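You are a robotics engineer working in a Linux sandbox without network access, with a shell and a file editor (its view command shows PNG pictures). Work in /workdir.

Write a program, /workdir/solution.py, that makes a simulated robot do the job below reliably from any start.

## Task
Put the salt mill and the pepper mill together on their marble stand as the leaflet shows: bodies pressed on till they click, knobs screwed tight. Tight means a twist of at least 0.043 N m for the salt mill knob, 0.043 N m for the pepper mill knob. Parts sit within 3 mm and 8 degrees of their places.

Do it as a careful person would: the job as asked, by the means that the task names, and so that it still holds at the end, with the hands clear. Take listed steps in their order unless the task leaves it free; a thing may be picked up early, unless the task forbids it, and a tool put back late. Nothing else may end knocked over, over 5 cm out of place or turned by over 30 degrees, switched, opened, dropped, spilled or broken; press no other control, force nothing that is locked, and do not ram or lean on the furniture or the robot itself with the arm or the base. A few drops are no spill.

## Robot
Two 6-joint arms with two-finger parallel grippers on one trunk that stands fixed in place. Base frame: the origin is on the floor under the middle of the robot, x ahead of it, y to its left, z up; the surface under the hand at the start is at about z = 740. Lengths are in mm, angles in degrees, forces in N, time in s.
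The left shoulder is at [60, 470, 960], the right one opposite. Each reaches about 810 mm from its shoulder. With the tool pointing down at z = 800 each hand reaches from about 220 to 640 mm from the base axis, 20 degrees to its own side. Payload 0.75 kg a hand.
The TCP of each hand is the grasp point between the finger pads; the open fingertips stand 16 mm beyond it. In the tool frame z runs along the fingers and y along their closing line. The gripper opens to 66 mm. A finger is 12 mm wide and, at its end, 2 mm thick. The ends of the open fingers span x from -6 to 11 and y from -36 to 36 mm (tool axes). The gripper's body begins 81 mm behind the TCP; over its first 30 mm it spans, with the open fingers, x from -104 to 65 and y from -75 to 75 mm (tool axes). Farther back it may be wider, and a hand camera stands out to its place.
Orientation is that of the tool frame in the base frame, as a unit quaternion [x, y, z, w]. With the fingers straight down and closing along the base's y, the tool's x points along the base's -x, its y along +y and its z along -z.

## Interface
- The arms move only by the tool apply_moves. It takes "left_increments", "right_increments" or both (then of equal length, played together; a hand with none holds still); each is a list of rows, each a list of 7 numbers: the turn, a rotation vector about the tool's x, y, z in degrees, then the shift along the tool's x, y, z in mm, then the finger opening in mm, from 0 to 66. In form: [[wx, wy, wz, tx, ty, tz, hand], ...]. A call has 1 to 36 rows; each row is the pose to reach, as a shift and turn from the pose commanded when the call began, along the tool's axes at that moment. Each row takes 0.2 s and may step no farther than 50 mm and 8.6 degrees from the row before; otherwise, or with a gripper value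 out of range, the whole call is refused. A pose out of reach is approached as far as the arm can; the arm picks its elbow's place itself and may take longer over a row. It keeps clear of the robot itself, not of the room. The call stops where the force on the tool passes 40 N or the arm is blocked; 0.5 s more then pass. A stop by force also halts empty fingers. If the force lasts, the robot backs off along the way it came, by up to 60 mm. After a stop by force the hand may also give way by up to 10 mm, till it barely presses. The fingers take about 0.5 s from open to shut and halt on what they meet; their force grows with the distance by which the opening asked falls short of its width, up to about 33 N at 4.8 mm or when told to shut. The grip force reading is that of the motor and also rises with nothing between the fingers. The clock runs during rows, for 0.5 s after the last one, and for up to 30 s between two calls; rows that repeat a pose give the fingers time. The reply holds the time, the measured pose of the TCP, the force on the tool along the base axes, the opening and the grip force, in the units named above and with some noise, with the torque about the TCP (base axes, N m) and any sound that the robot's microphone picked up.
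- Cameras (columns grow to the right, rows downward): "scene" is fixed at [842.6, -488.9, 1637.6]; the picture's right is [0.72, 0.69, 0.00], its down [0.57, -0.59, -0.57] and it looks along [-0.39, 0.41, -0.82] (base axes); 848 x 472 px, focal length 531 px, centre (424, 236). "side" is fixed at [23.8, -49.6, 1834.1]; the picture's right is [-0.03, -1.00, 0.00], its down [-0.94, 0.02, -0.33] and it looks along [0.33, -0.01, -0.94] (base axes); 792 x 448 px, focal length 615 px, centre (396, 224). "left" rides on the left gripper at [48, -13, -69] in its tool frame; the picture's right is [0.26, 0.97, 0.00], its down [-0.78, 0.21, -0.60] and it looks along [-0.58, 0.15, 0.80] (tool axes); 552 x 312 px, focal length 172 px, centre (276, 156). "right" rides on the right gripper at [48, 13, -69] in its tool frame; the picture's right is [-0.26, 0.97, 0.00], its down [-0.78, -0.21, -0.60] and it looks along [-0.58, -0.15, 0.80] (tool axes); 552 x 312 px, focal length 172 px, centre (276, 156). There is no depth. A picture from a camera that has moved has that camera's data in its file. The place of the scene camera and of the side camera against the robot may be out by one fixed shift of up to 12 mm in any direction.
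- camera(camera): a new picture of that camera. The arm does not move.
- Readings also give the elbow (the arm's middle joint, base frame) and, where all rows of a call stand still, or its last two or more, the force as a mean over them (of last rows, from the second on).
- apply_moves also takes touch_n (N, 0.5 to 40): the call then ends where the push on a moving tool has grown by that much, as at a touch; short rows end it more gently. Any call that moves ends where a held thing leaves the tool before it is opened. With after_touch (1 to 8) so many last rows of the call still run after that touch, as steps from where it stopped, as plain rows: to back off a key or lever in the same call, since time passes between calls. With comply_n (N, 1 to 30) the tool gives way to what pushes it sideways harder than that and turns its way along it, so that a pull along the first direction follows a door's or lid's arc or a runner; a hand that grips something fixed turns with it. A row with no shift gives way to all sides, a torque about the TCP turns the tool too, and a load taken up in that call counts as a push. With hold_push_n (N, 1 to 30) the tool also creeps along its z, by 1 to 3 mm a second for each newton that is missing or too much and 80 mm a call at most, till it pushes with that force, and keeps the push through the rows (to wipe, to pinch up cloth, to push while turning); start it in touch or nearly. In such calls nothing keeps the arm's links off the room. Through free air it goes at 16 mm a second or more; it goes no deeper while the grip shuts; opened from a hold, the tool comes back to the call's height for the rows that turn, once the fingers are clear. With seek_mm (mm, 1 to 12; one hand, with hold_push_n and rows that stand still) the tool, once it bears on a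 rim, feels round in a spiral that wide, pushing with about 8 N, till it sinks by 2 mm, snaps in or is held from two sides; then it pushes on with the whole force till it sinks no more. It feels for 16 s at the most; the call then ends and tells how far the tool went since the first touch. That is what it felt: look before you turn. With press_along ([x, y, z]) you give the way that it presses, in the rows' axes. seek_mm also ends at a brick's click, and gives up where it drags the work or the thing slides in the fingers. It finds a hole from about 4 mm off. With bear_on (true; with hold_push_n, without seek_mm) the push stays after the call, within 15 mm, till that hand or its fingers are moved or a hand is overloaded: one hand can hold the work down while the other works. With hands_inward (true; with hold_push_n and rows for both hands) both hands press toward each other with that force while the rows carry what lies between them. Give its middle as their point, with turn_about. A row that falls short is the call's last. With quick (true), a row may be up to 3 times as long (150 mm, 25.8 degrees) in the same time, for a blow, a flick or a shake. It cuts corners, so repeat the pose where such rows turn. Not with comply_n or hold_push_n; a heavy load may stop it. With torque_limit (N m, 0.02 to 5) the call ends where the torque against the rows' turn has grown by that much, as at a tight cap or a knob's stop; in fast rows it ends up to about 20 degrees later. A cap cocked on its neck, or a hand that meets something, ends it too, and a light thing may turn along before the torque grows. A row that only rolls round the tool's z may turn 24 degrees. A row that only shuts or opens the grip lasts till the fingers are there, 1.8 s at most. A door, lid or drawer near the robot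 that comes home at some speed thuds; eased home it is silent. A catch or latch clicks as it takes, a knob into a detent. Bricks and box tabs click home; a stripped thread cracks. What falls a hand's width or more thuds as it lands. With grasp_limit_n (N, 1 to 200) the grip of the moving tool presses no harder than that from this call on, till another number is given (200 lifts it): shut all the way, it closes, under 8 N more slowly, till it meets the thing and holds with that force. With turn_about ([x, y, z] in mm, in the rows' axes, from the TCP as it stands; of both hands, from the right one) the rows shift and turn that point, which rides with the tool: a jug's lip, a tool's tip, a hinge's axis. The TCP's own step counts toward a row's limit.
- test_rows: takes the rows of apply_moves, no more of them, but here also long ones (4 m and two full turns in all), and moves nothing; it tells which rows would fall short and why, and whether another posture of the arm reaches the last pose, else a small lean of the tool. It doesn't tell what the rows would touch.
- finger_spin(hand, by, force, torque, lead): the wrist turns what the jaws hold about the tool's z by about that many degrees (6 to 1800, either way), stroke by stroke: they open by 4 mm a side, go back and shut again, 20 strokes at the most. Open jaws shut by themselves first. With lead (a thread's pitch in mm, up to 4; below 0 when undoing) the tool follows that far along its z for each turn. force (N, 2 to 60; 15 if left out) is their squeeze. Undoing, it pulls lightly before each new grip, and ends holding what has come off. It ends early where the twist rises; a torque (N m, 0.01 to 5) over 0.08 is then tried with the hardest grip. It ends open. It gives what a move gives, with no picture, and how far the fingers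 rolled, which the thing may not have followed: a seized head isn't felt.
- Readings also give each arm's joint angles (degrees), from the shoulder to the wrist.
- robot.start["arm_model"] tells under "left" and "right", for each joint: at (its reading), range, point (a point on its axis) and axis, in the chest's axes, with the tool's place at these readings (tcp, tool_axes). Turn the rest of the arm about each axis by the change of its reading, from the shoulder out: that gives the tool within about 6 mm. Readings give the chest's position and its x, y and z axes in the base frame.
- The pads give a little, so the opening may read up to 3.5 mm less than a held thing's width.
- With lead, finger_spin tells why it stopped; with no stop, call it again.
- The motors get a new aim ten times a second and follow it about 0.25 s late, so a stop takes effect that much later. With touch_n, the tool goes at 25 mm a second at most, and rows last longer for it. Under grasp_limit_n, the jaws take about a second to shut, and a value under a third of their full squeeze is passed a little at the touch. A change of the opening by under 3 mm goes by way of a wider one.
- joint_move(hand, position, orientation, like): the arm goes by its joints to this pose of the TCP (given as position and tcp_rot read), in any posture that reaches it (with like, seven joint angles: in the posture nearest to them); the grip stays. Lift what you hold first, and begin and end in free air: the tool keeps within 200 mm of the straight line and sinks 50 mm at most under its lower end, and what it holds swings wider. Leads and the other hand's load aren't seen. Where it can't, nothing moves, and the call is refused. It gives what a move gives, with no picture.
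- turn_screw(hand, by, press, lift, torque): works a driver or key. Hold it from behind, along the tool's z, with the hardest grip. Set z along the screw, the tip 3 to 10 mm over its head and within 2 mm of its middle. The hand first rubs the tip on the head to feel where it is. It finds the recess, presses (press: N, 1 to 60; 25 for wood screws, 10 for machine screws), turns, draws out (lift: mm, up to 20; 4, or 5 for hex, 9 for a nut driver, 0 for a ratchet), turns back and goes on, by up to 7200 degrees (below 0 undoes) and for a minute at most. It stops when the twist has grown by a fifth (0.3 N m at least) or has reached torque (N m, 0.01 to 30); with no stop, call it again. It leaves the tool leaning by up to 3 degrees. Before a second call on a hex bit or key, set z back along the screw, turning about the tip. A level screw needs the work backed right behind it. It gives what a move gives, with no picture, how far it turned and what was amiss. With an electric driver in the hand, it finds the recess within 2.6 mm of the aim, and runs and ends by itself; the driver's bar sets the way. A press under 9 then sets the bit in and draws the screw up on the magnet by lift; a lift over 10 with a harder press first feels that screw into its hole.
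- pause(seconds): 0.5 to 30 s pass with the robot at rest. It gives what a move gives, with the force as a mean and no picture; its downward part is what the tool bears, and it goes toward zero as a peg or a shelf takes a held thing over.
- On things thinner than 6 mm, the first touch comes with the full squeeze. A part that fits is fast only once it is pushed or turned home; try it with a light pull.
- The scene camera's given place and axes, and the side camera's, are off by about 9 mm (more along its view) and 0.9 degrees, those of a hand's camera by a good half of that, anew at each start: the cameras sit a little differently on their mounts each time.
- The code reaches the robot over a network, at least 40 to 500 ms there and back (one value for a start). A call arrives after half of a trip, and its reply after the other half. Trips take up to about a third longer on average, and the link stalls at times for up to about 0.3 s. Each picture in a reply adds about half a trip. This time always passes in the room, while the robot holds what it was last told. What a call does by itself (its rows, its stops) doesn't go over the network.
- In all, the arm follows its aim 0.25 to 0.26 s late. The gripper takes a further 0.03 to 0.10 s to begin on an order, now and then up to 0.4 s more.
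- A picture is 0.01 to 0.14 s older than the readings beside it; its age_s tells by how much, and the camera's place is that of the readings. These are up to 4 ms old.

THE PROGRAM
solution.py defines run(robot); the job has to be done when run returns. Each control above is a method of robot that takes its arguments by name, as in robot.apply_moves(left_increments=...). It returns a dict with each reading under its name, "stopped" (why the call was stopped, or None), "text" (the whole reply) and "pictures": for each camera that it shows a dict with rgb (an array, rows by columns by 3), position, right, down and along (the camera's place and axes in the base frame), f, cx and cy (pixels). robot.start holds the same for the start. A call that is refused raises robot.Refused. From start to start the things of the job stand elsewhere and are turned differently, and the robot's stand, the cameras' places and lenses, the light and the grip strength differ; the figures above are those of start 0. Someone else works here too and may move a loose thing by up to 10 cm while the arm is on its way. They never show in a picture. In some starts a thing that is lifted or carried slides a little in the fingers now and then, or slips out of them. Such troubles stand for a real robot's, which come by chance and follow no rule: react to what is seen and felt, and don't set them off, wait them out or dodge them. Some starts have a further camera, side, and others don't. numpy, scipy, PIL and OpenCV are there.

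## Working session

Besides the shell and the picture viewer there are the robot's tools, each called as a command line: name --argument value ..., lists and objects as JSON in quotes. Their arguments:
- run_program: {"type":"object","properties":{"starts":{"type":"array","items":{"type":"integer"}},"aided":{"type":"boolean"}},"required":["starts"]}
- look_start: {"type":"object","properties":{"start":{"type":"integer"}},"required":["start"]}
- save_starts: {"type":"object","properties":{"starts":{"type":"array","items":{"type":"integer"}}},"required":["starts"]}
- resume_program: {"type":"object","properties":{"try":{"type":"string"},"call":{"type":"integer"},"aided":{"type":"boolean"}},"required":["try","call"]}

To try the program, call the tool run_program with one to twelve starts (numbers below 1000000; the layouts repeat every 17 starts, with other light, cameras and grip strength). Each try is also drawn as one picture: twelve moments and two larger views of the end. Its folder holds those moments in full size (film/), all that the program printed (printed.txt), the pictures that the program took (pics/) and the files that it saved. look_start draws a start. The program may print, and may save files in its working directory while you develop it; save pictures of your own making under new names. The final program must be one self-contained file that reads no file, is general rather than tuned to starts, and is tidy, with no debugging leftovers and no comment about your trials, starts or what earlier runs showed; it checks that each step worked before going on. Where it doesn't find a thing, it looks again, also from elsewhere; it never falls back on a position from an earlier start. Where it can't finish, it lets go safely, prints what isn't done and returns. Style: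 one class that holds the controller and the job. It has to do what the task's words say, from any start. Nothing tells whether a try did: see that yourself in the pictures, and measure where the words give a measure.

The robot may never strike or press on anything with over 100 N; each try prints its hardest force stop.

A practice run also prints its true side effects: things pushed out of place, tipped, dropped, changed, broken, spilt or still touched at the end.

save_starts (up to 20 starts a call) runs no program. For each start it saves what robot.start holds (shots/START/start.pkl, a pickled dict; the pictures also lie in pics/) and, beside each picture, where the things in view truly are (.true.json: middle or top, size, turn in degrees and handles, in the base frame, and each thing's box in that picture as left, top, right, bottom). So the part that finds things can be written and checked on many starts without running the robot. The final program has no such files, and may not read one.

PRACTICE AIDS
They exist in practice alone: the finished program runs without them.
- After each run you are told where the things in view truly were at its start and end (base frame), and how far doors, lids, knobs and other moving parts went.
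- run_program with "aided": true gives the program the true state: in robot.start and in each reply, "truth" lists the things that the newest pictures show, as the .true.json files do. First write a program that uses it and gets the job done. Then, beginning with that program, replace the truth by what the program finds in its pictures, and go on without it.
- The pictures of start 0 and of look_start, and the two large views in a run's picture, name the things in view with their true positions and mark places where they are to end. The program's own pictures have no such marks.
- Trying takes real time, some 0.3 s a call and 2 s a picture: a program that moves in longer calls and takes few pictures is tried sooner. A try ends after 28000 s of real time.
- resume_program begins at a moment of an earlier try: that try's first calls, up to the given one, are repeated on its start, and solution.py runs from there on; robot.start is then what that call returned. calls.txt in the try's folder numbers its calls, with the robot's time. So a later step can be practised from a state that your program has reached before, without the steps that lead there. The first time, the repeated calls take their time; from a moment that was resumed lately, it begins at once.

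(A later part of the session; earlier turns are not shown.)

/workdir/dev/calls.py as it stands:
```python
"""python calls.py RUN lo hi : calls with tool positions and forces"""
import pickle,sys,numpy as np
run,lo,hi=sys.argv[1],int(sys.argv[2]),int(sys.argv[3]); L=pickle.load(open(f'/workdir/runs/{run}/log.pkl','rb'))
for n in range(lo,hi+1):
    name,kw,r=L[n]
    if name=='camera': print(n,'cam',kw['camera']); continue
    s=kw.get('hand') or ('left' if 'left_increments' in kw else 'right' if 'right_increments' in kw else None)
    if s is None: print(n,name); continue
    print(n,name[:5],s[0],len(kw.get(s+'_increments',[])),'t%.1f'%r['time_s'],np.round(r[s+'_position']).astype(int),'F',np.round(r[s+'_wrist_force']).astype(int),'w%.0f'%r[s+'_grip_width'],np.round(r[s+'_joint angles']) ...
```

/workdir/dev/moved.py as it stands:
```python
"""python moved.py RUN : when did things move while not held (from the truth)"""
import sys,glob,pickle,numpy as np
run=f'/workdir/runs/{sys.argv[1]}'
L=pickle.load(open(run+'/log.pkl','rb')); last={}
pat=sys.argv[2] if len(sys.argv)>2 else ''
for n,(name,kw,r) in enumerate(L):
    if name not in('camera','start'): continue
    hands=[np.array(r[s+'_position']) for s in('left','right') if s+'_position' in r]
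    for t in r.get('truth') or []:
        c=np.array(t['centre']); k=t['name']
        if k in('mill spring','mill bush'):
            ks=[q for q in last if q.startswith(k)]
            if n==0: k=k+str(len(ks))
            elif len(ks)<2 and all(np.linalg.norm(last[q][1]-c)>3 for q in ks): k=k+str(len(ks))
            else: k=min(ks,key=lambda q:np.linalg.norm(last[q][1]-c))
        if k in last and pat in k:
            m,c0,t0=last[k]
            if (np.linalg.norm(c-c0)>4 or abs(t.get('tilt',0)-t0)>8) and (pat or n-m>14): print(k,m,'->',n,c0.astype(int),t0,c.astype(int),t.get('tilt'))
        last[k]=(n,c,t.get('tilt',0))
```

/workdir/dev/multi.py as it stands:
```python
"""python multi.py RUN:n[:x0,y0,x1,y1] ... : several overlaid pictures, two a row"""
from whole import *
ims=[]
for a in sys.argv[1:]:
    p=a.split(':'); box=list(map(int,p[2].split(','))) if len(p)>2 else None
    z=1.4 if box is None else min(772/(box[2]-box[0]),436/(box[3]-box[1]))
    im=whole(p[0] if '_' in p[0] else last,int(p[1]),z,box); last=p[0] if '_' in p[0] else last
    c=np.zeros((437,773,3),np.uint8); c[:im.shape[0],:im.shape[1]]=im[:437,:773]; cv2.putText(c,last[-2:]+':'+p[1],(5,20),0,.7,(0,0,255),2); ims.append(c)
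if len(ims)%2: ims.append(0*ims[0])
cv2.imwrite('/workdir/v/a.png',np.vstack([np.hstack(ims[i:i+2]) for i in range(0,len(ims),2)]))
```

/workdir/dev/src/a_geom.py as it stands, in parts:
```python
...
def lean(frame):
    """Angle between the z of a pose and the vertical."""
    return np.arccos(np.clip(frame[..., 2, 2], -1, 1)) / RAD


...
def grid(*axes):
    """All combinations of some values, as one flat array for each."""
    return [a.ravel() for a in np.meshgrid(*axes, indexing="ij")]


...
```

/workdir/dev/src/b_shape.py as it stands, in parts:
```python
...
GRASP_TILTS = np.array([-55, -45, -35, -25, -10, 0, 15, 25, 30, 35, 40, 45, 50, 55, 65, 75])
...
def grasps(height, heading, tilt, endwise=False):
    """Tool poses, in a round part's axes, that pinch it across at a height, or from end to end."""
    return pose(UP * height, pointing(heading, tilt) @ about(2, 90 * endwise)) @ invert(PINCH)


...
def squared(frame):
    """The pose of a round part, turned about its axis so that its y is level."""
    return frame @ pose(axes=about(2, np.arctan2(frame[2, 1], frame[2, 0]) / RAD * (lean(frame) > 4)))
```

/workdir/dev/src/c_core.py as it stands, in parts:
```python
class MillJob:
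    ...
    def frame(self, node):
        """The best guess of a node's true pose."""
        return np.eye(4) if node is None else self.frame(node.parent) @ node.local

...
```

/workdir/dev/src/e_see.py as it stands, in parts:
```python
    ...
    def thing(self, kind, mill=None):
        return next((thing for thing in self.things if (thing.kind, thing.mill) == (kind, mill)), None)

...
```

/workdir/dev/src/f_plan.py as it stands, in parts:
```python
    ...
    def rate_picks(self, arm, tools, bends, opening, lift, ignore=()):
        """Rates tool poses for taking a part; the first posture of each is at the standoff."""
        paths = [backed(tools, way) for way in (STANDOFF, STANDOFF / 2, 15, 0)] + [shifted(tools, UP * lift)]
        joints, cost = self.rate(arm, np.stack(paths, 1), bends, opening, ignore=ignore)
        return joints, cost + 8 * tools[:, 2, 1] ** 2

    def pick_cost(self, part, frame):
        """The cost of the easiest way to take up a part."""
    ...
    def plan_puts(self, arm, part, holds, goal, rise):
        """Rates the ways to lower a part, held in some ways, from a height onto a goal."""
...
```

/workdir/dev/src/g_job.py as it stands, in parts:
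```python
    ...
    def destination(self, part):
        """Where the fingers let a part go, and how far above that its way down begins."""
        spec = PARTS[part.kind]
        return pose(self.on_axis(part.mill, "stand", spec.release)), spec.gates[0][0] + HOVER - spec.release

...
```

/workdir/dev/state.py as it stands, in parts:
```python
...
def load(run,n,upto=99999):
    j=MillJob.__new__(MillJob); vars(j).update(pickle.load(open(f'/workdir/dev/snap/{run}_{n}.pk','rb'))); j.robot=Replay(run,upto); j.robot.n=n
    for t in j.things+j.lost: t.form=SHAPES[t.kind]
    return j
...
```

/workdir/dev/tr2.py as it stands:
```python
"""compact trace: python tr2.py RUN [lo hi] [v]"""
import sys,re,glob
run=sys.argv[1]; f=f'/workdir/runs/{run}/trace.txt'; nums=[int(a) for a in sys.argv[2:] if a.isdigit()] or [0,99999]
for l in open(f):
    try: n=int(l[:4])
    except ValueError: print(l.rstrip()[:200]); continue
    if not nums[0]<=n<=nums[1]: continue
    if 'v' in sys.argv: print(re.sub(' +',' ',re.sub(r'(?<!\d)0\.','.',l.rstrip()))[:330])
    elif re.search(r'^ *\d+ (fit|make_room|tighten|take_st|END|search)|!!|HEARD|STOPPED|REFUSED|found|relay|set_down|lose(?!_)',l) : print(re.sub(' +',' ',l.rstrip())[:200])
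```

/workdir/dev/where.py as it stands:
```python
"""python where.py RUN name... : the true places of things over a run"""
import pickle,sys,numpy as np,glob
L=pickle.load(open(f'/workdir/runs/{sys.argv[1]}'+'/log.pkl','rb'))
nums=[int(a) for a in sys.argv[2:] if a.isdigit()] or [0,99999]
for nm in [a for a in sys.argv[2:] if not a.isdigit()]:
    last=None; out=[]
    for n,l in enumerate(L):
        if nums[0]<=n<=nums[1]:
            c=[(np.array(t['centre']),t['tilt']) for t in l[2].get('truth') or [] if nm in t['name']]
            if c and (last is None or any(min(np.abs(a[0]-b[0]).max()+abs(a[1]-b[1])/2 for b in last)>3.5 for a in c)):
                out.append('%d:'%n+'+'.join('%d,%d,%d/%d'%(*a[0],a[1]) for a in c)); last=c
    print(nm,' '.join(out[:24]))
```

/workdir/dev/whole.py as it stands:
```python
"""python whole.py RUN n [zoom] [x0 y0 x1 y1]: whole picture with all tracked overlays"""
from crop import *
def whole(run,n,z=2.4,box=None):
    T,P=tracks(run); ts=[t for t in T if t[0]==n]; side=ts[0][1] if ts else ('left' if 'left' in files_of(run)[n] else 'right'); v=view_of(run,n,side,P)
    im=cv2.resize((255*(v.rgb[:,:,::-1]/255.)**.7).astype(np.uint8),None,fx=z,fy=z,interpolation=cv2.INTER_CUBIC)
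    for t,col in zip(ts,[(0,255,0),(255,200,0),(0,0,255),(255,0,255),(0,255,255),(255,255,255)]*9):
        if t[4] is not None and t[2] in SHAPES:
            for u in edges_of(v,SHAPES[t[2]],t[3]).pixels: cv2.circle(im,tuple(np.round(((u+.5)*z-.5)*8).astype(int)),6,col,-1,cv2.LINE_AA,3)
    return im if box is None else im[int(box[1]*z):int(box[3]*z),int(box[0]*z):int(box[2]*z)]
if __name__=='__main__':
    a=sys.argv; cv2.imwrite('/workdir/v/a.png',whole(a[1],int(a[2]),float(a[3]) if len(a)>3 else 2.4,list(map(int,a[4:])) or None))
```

```bash
cd /workdir/dev; export OMP_NUM_THREADS=1 OPENBLAS_NUM_THREADS=1
(timeout 570 python state.py 038_start35 188 290 300 310 320 > /tmp/o1 2>&1 &) ; python - <<'EOF'
from state import *
j=load('038_start48',1261)
for t in j.things: print(t.kind,t.mill,j.frame(t)[:3,3].round(),round(lean(j.frame(t))),t.fitted)
p=j.thing('top','pepper'); goal,rise=j.destination(p)
print(j.pick_cost(p,j.frame(p)))
for arm in j.arms:
    print(arm.side,arm.joints.round())
    puts=j.plan_puts(arm,p,grasps(18,0,GRASP_TILTS),goal,rise)
    print(' put',[(int(t),round(puts.cost[puts.which==i].min(),1)) for i,t in enumerate(GRASP_TILTS)])
    heading,tilt,bend=grid(np.arange(0,360,15),GRASP_TILTS,(1,-1)); c=j.rate_picks(arm,squared(j.frame(p))@grasps(18,heading,tilt),bend,66,60)[1]
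    print(' pick',[(int(t),round(c[tilt==t].min(),1)) for t in GRASP_TILTS])
EOF
```

```text
board None [452. 367. 751.] 0 False
board None [ 450. -168.  752.] 0 False
socket None [534. 367. 752.] 0 False
peg None [370. 368. 751.] 0 False
socket None [ 532. -168.  752.] 0 False
peg None [ 368. -167.  752.] 0 False
leaflet None [626.  99. 744.] 29 False
stand None [494. 107. 757.] 0 False
shaft salt [504. 159. 760.] 0 True
shaft pepper [498.  55. 760.] 0 True
foot pepper [498.  55. 758.] 0 True
foot salt [504. 159. 758.] 0 True
bush pepper [499.  55. 862.] 1 True
body pepper [498.  55. 770.] 0 True
ring salt [504. 160. 768.] 1 True
top salt [504. 160. 871.] 2 True
body salt [503. 159. 770.] 0 True
knob pepper [352. -62. 752.] 1 False
ring pepper [498.  55. 768.] 1 True
spring salt [504. 159. 780.] 2 True
spring pepper [498.  55. 781.] 2 True
knob salt [456.  41. 776.] 179 False
bush salt [504. 159. 863.] 1 True
top pepper [738. -38. 740.] 0 False
inf
left [  1. -17. 110.   1.  87.   1.]
 put [(-55, np.float64(0.3)), (-45, np.float64(0.2)), (-35, np.float64(0.0)), (-25, np.float64(0.0)), (-10, np.float64(inf)), (0, np.float64(inf)), (15, np.float64(1.8)), (25, np.float64(0.0)), (30, np.float64(0.0)), (35, np.float64(0.0)), (40, np.float64(0.1)), (45, np.float64(0.2)), (50, np.float64(0.3)), (55, np.float64(0.3)), (65, np.float64(0.4)), (75, np.float64(0.6))]
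 pick [(-55, np.float64(inf)), (-45, np.float64(inf)), (-35, np.float64(inf)), (-25, np.float64(inf)), (-10, np.float64(inf)), (0, np.float64(inf)), (15, np.float64(inf)), (25, np.float64(inf)), (30, np.float64(inf)), (35, np.float64(inf)), (40, np.float64(inf)), (45, np.float64(inf)), (50, np.float64(inf)), (55, np.float64(inf)), (65, np.float64(inf)), (75, np.float64(inf))]
right [ -1. -16. 109.   2.  87.   4.]
 put [(-55, np.float64(0.3)), (-45, np.float64(0.3)), (-35, np.float64(2.1)), (-25, np.float64(inf)), (-10, np.float64(inf)), (0, np.float64(inf)), (15, np.float64(inf)), (25, np.float64(inf)), (30, np.float64(inf)), (35, np.float64(2.4)), (40, np.float64(0.7)), (45, np.float64(0.3)), (50, np.float64(0.4)), (55, np.float64(0.3)), (65, np.float64(0.5)), (75, np.float64(0.8))]
 pick [(-55, np.float64(inf)), (-45, np.float64(inf)), (-35, np.float64(inf)), (-25, np.float64(inf)), (-10, np.float64(inf)), (0, np.float64(inf)), (15, np.float64(inf)), (25, np.float64(inf)), (30, np.float64(inf)), (35, np.float64(inf)), (40, np.float64(inf)), (45, np.float64(inf)), (50, np.float64(inf)), (55, np.float64(inf)), (65, np.float64(inf)), (75, np.float64(inf))]
```

```bash
cd /workdir/dev; grep -h -B2 "is not where it was\|not between" ../runs/038_start{34,37,43,47,48,49}/trace.txt | grep -v "lose\|^--" | sed 's/ \+/ /g' | cut -c1-150 | head -40; for s in 34 37 43 47 49; do python moved.py 038_start$s 2>&1 | head -3 | cut -c1-200; done
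```

```text
 928 . l:Stop0.30 l:Stop0.07
 928 !! the top is not where it was
 203 . l:Sfoo0.59 l:Skno0.48 l:Pbus0.68 l:Sfoo0.02
 203 !! the foot is not where it was
 757 . r:Pbod0.26 r:Pkno0.42 r:Pbod0.24 r:Pbod0.28
 757 !! the body is not between the fingers
1093 . r:Ptop0.09
1093 !! the top is not where it was
 619 . l:Sspr0.38 l:Sbus0.54 l:Pbod0.37 l:Sspr0.01
 619 !! the spring is not where it was
 396 . r:Srin0.71 r:Pbus0.06
 396 !! the bush is not where it was
 206 . l:Skno0.28 l:Skno0.07
 206 !! the knob is not where it was
 206 TEST failed the knob is not where it was
 524 . l:Srin0.72 l:Sbus0.05
 524 !! the bush is not where it was
 740 . r:Pspr0.35 r:Pbus0.41 r:Pkno0.19 r:Ptop0.01
 740 !! the top is not where it was
 805 . r:Pspr0.32 r:Pbus0.40 r:Pkno0.28 r:Ptop0.05
 805 !! the top is not where it was
1567 . l:Skno0.17 l:Skno0.21 l:Skno0.20
1567 !! the knob is not between the fingers
1839 . r:Skno0.19 r:Skno0.24 r:Skno0.22
1839 !! the knob is not between the fingers
2015 . r:Skno0.22 r:Ptop0.01
2015 !! the top is not where it was
 179 . l:Stop0.23 l:Srin0.43 l:Sbod0.08
 179 !! the body is not where it was
 179 TEST failed the body is not where it was
salt burr ring 391 -> 409 [432 -88 927] 0 [430 -86 777] 0
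pepper burr ring 444 -> 462 [533 -62 929] 4 [532 -64 777] 0
mill spring0 502 -> 519 [430 -87 929] 1 [429 -85 792] 0
salt burr ring 493 -> 512 [456 -65 929] 1 [456 -67 777] 0
pepper burr ring 550 -> 568 [353 -64 929] 3 [352 -63 777] 0
mill spring0 606 -> 624 [459 -68 930] 2 [456 -68 792] 0
salt burr ring 517 -> 535 [508  93 924] 1 [510  92 777] 0
pepper burr ring 587 -> 604 [512 -12 924] 3 [514 -11 777] 0
mill spring0 717 -> 734 [510  91 927] 2 [509  91 792] 0
salt burr ring 497 -> 515 [492  14 927] 0 [492  12 777] 0
pepper burr ring 549 -> 567 [511 -91 928] 1 [509 -90 777] 0
mill spring0 606 -> 623 [491  13 932] 0 [491  13 792] 0
salt burr ring 476 -> 494 [350  10 927] 1 [351  10 777] 0
pepper burr ring 564 -> 582 [403 -82 930] 1 [403 -79 777] 0
mill spring0 623 -> 640 [353  11 929] 0 [352  11 792] 0
```

```bash
cd /workdir/dev; python where.py 038_start34 'salt mill top' 0 1000;  python where.py 038_start37 'salt mill foot' 0 280; python where.py 038_start37 'pepper mill body' 0 850; python where.py 038_start37 'pepper mill top' 0 1150; python where.py 038_start43 'mill spring' 0 700;  python where.py 038_start49 'salt mill body' 0 300; python multi.py 038_start34:928 038_start37:203 038_start47:396 038_start48:524 :740 038_start40:521 038_start49:179 038_start37:756
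```

```text
salt mill top 0:410,405,757/0 988:410,404,815/0 990:425,-80,1050/7 991:429,-84,963/0 997:429,-83,959/1 998:429,-85,949/2
salt mill foot 0:531,45,749/0 202:559,-1,749/0 264:560,-1,808/0 266:529,-33,884/7 267:455,-65,800/1 275:454,-67,789/1 278:455,-67,782/0 279:456,-67,775/0
pepper mill body 0:651,-472,766/91 804:653,-472,825/91 806:668,-471,950/81 807:672,-254,941/113 808:619,-88,980/160 809:498,36,951/121 810:307,136,921/80 811:300,117,801/90 814:300,117,770/90 816:303,117,766/91 837:305,114,826/91 839:313,-6,1014/62 840:351,-65,992/1 847:352,-66,984/2 850:353,-65,972/1
pepper mill top 0:403,-346,769/0 640:407,-339,769/0 644:410,-333,769/0
mill spring 0:406,39,751/0+289,-127,751/0 618:365,79,751/0+289,-127,751/0
salt mill body 0:318,411,766/91Traceback (most recent call last):
  File "/workdir/dev/multi.py", line 7, in <module>
    im=whole(p[0] if '_' in p[0] else last,int(p[1]),z,box); last=p[0] if '_' in p[0] else last
  File "/workdir/dev/whole.py", line 4, in whole
    T,P=tracks(run); ts=[t for t in T if t[0]==n]; side=ts[0][1] if ts else ('left' if 'left' in files_of(run)[n] else 'right'); v=view_of(run,n,side,P)
                                                                                                 ~~~~~~~~~~~~~^^^
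KeyError: 756
```

View /workdir/v/a.png

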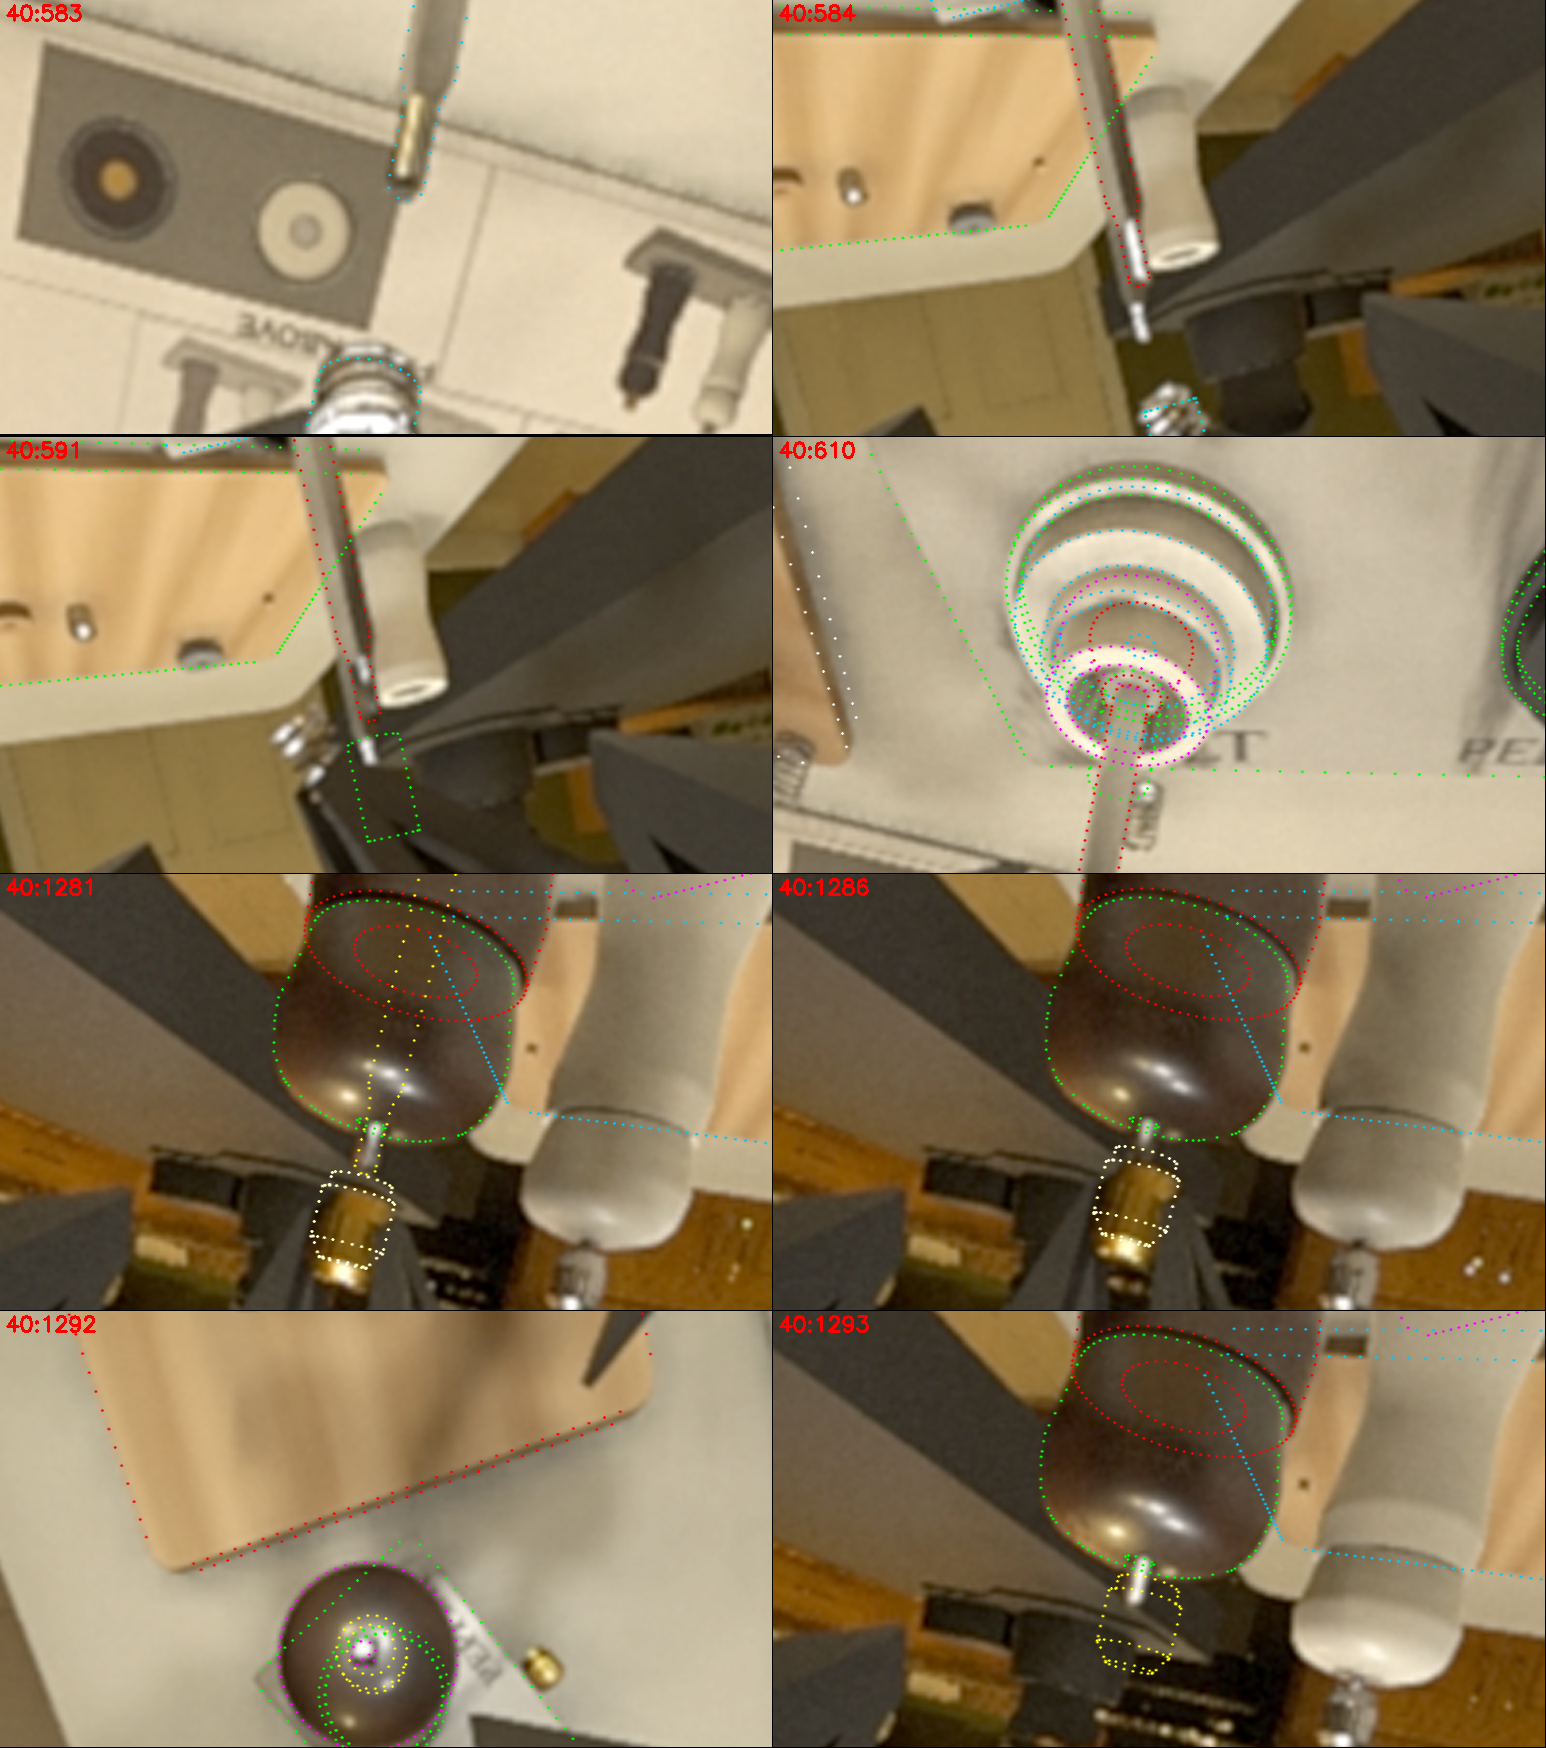

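```bash
cd /workdir/dev; python tr2.py 038_start37 622 650 v | cut -c1-200;  python tr2.py 038_start37 745 760 v | cut -c1-200; python calls.py 038_start37 750 757 | cut -c1-120; python multi.py 038_start34:928 038_start47:396 038_start48:524 :740 038_start40:521 038_start49:179
```

```text
 623 inspect Sspring
 625 . l:stan.43 l:Sfoo.69 l:Ssha.46 l:Srin.74 l:Sspr.34 r:Ssha.42 => [.23 .69] h23.9 l1.2 T[456 -68 792]/0 T[456 -67 837]/0
 627 . l:stan.44 l:Sfoo.65 l:Ssha.45 l:Srin.72 l:Sspr.33 r:Ssha.42 => [.25 .71] h23.9 l1.4 T[456 -68 792]/0 T[456 -67 837]/0
 631 fit spring pepper [t899 r1851 c203]
 631 fell_into_place spring pepper [t899 r1851 c203]
 631 . plan r t40 o32 c2.9
 631 pick Pspring [t899 r1854 c205]
 644 . r:Pspr.32 r:Skno.45 r:Pspr.42 r:Pspr.31 w11.7
 647 . r:Pspr.37
 647 insert right Pspring [t921 r1890 c206]
 650 . NOVIEW
 757 . r:Pbod.26 r:Pkno.42 r:Pbod.24 r:Pbod.28
 757 lose Pbody
 757 !! the body is not between the fingers
750 cam right
751 apply r 3 t1043.3 [ 609 -450  778] F [-8 -2  4] w66 [ 14  43   0  92 -66  38 -93] []  
752 cam right
753 apply r 1 t1044.8 [ 613 -451  773] F [-9 -2  4] w66 [ 14  44   0  91 -67  37 -92] []  
754 apply r 1 t1045.8 [ 613 -452  773] F [-8 -1  3] w66 [ 14  44   0  91 -67  37 -92] []  
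755 apply r 1 t1046.7 [ 613 -452  773] F [-1  0  4] w66 [ 14  44   0  91 -67  37 -92] []  
756 apply r 1 t1047.6 [ 613 -452  773] F [-3 -1  3] w66 [ 14  44   0  91 -68  37 -92] []  
757 apply r 1 t1049.2 [ 613 -453  773] F [-1 -1  3] w53 [ 13  44   0  91 -67  37 -92] []  
```

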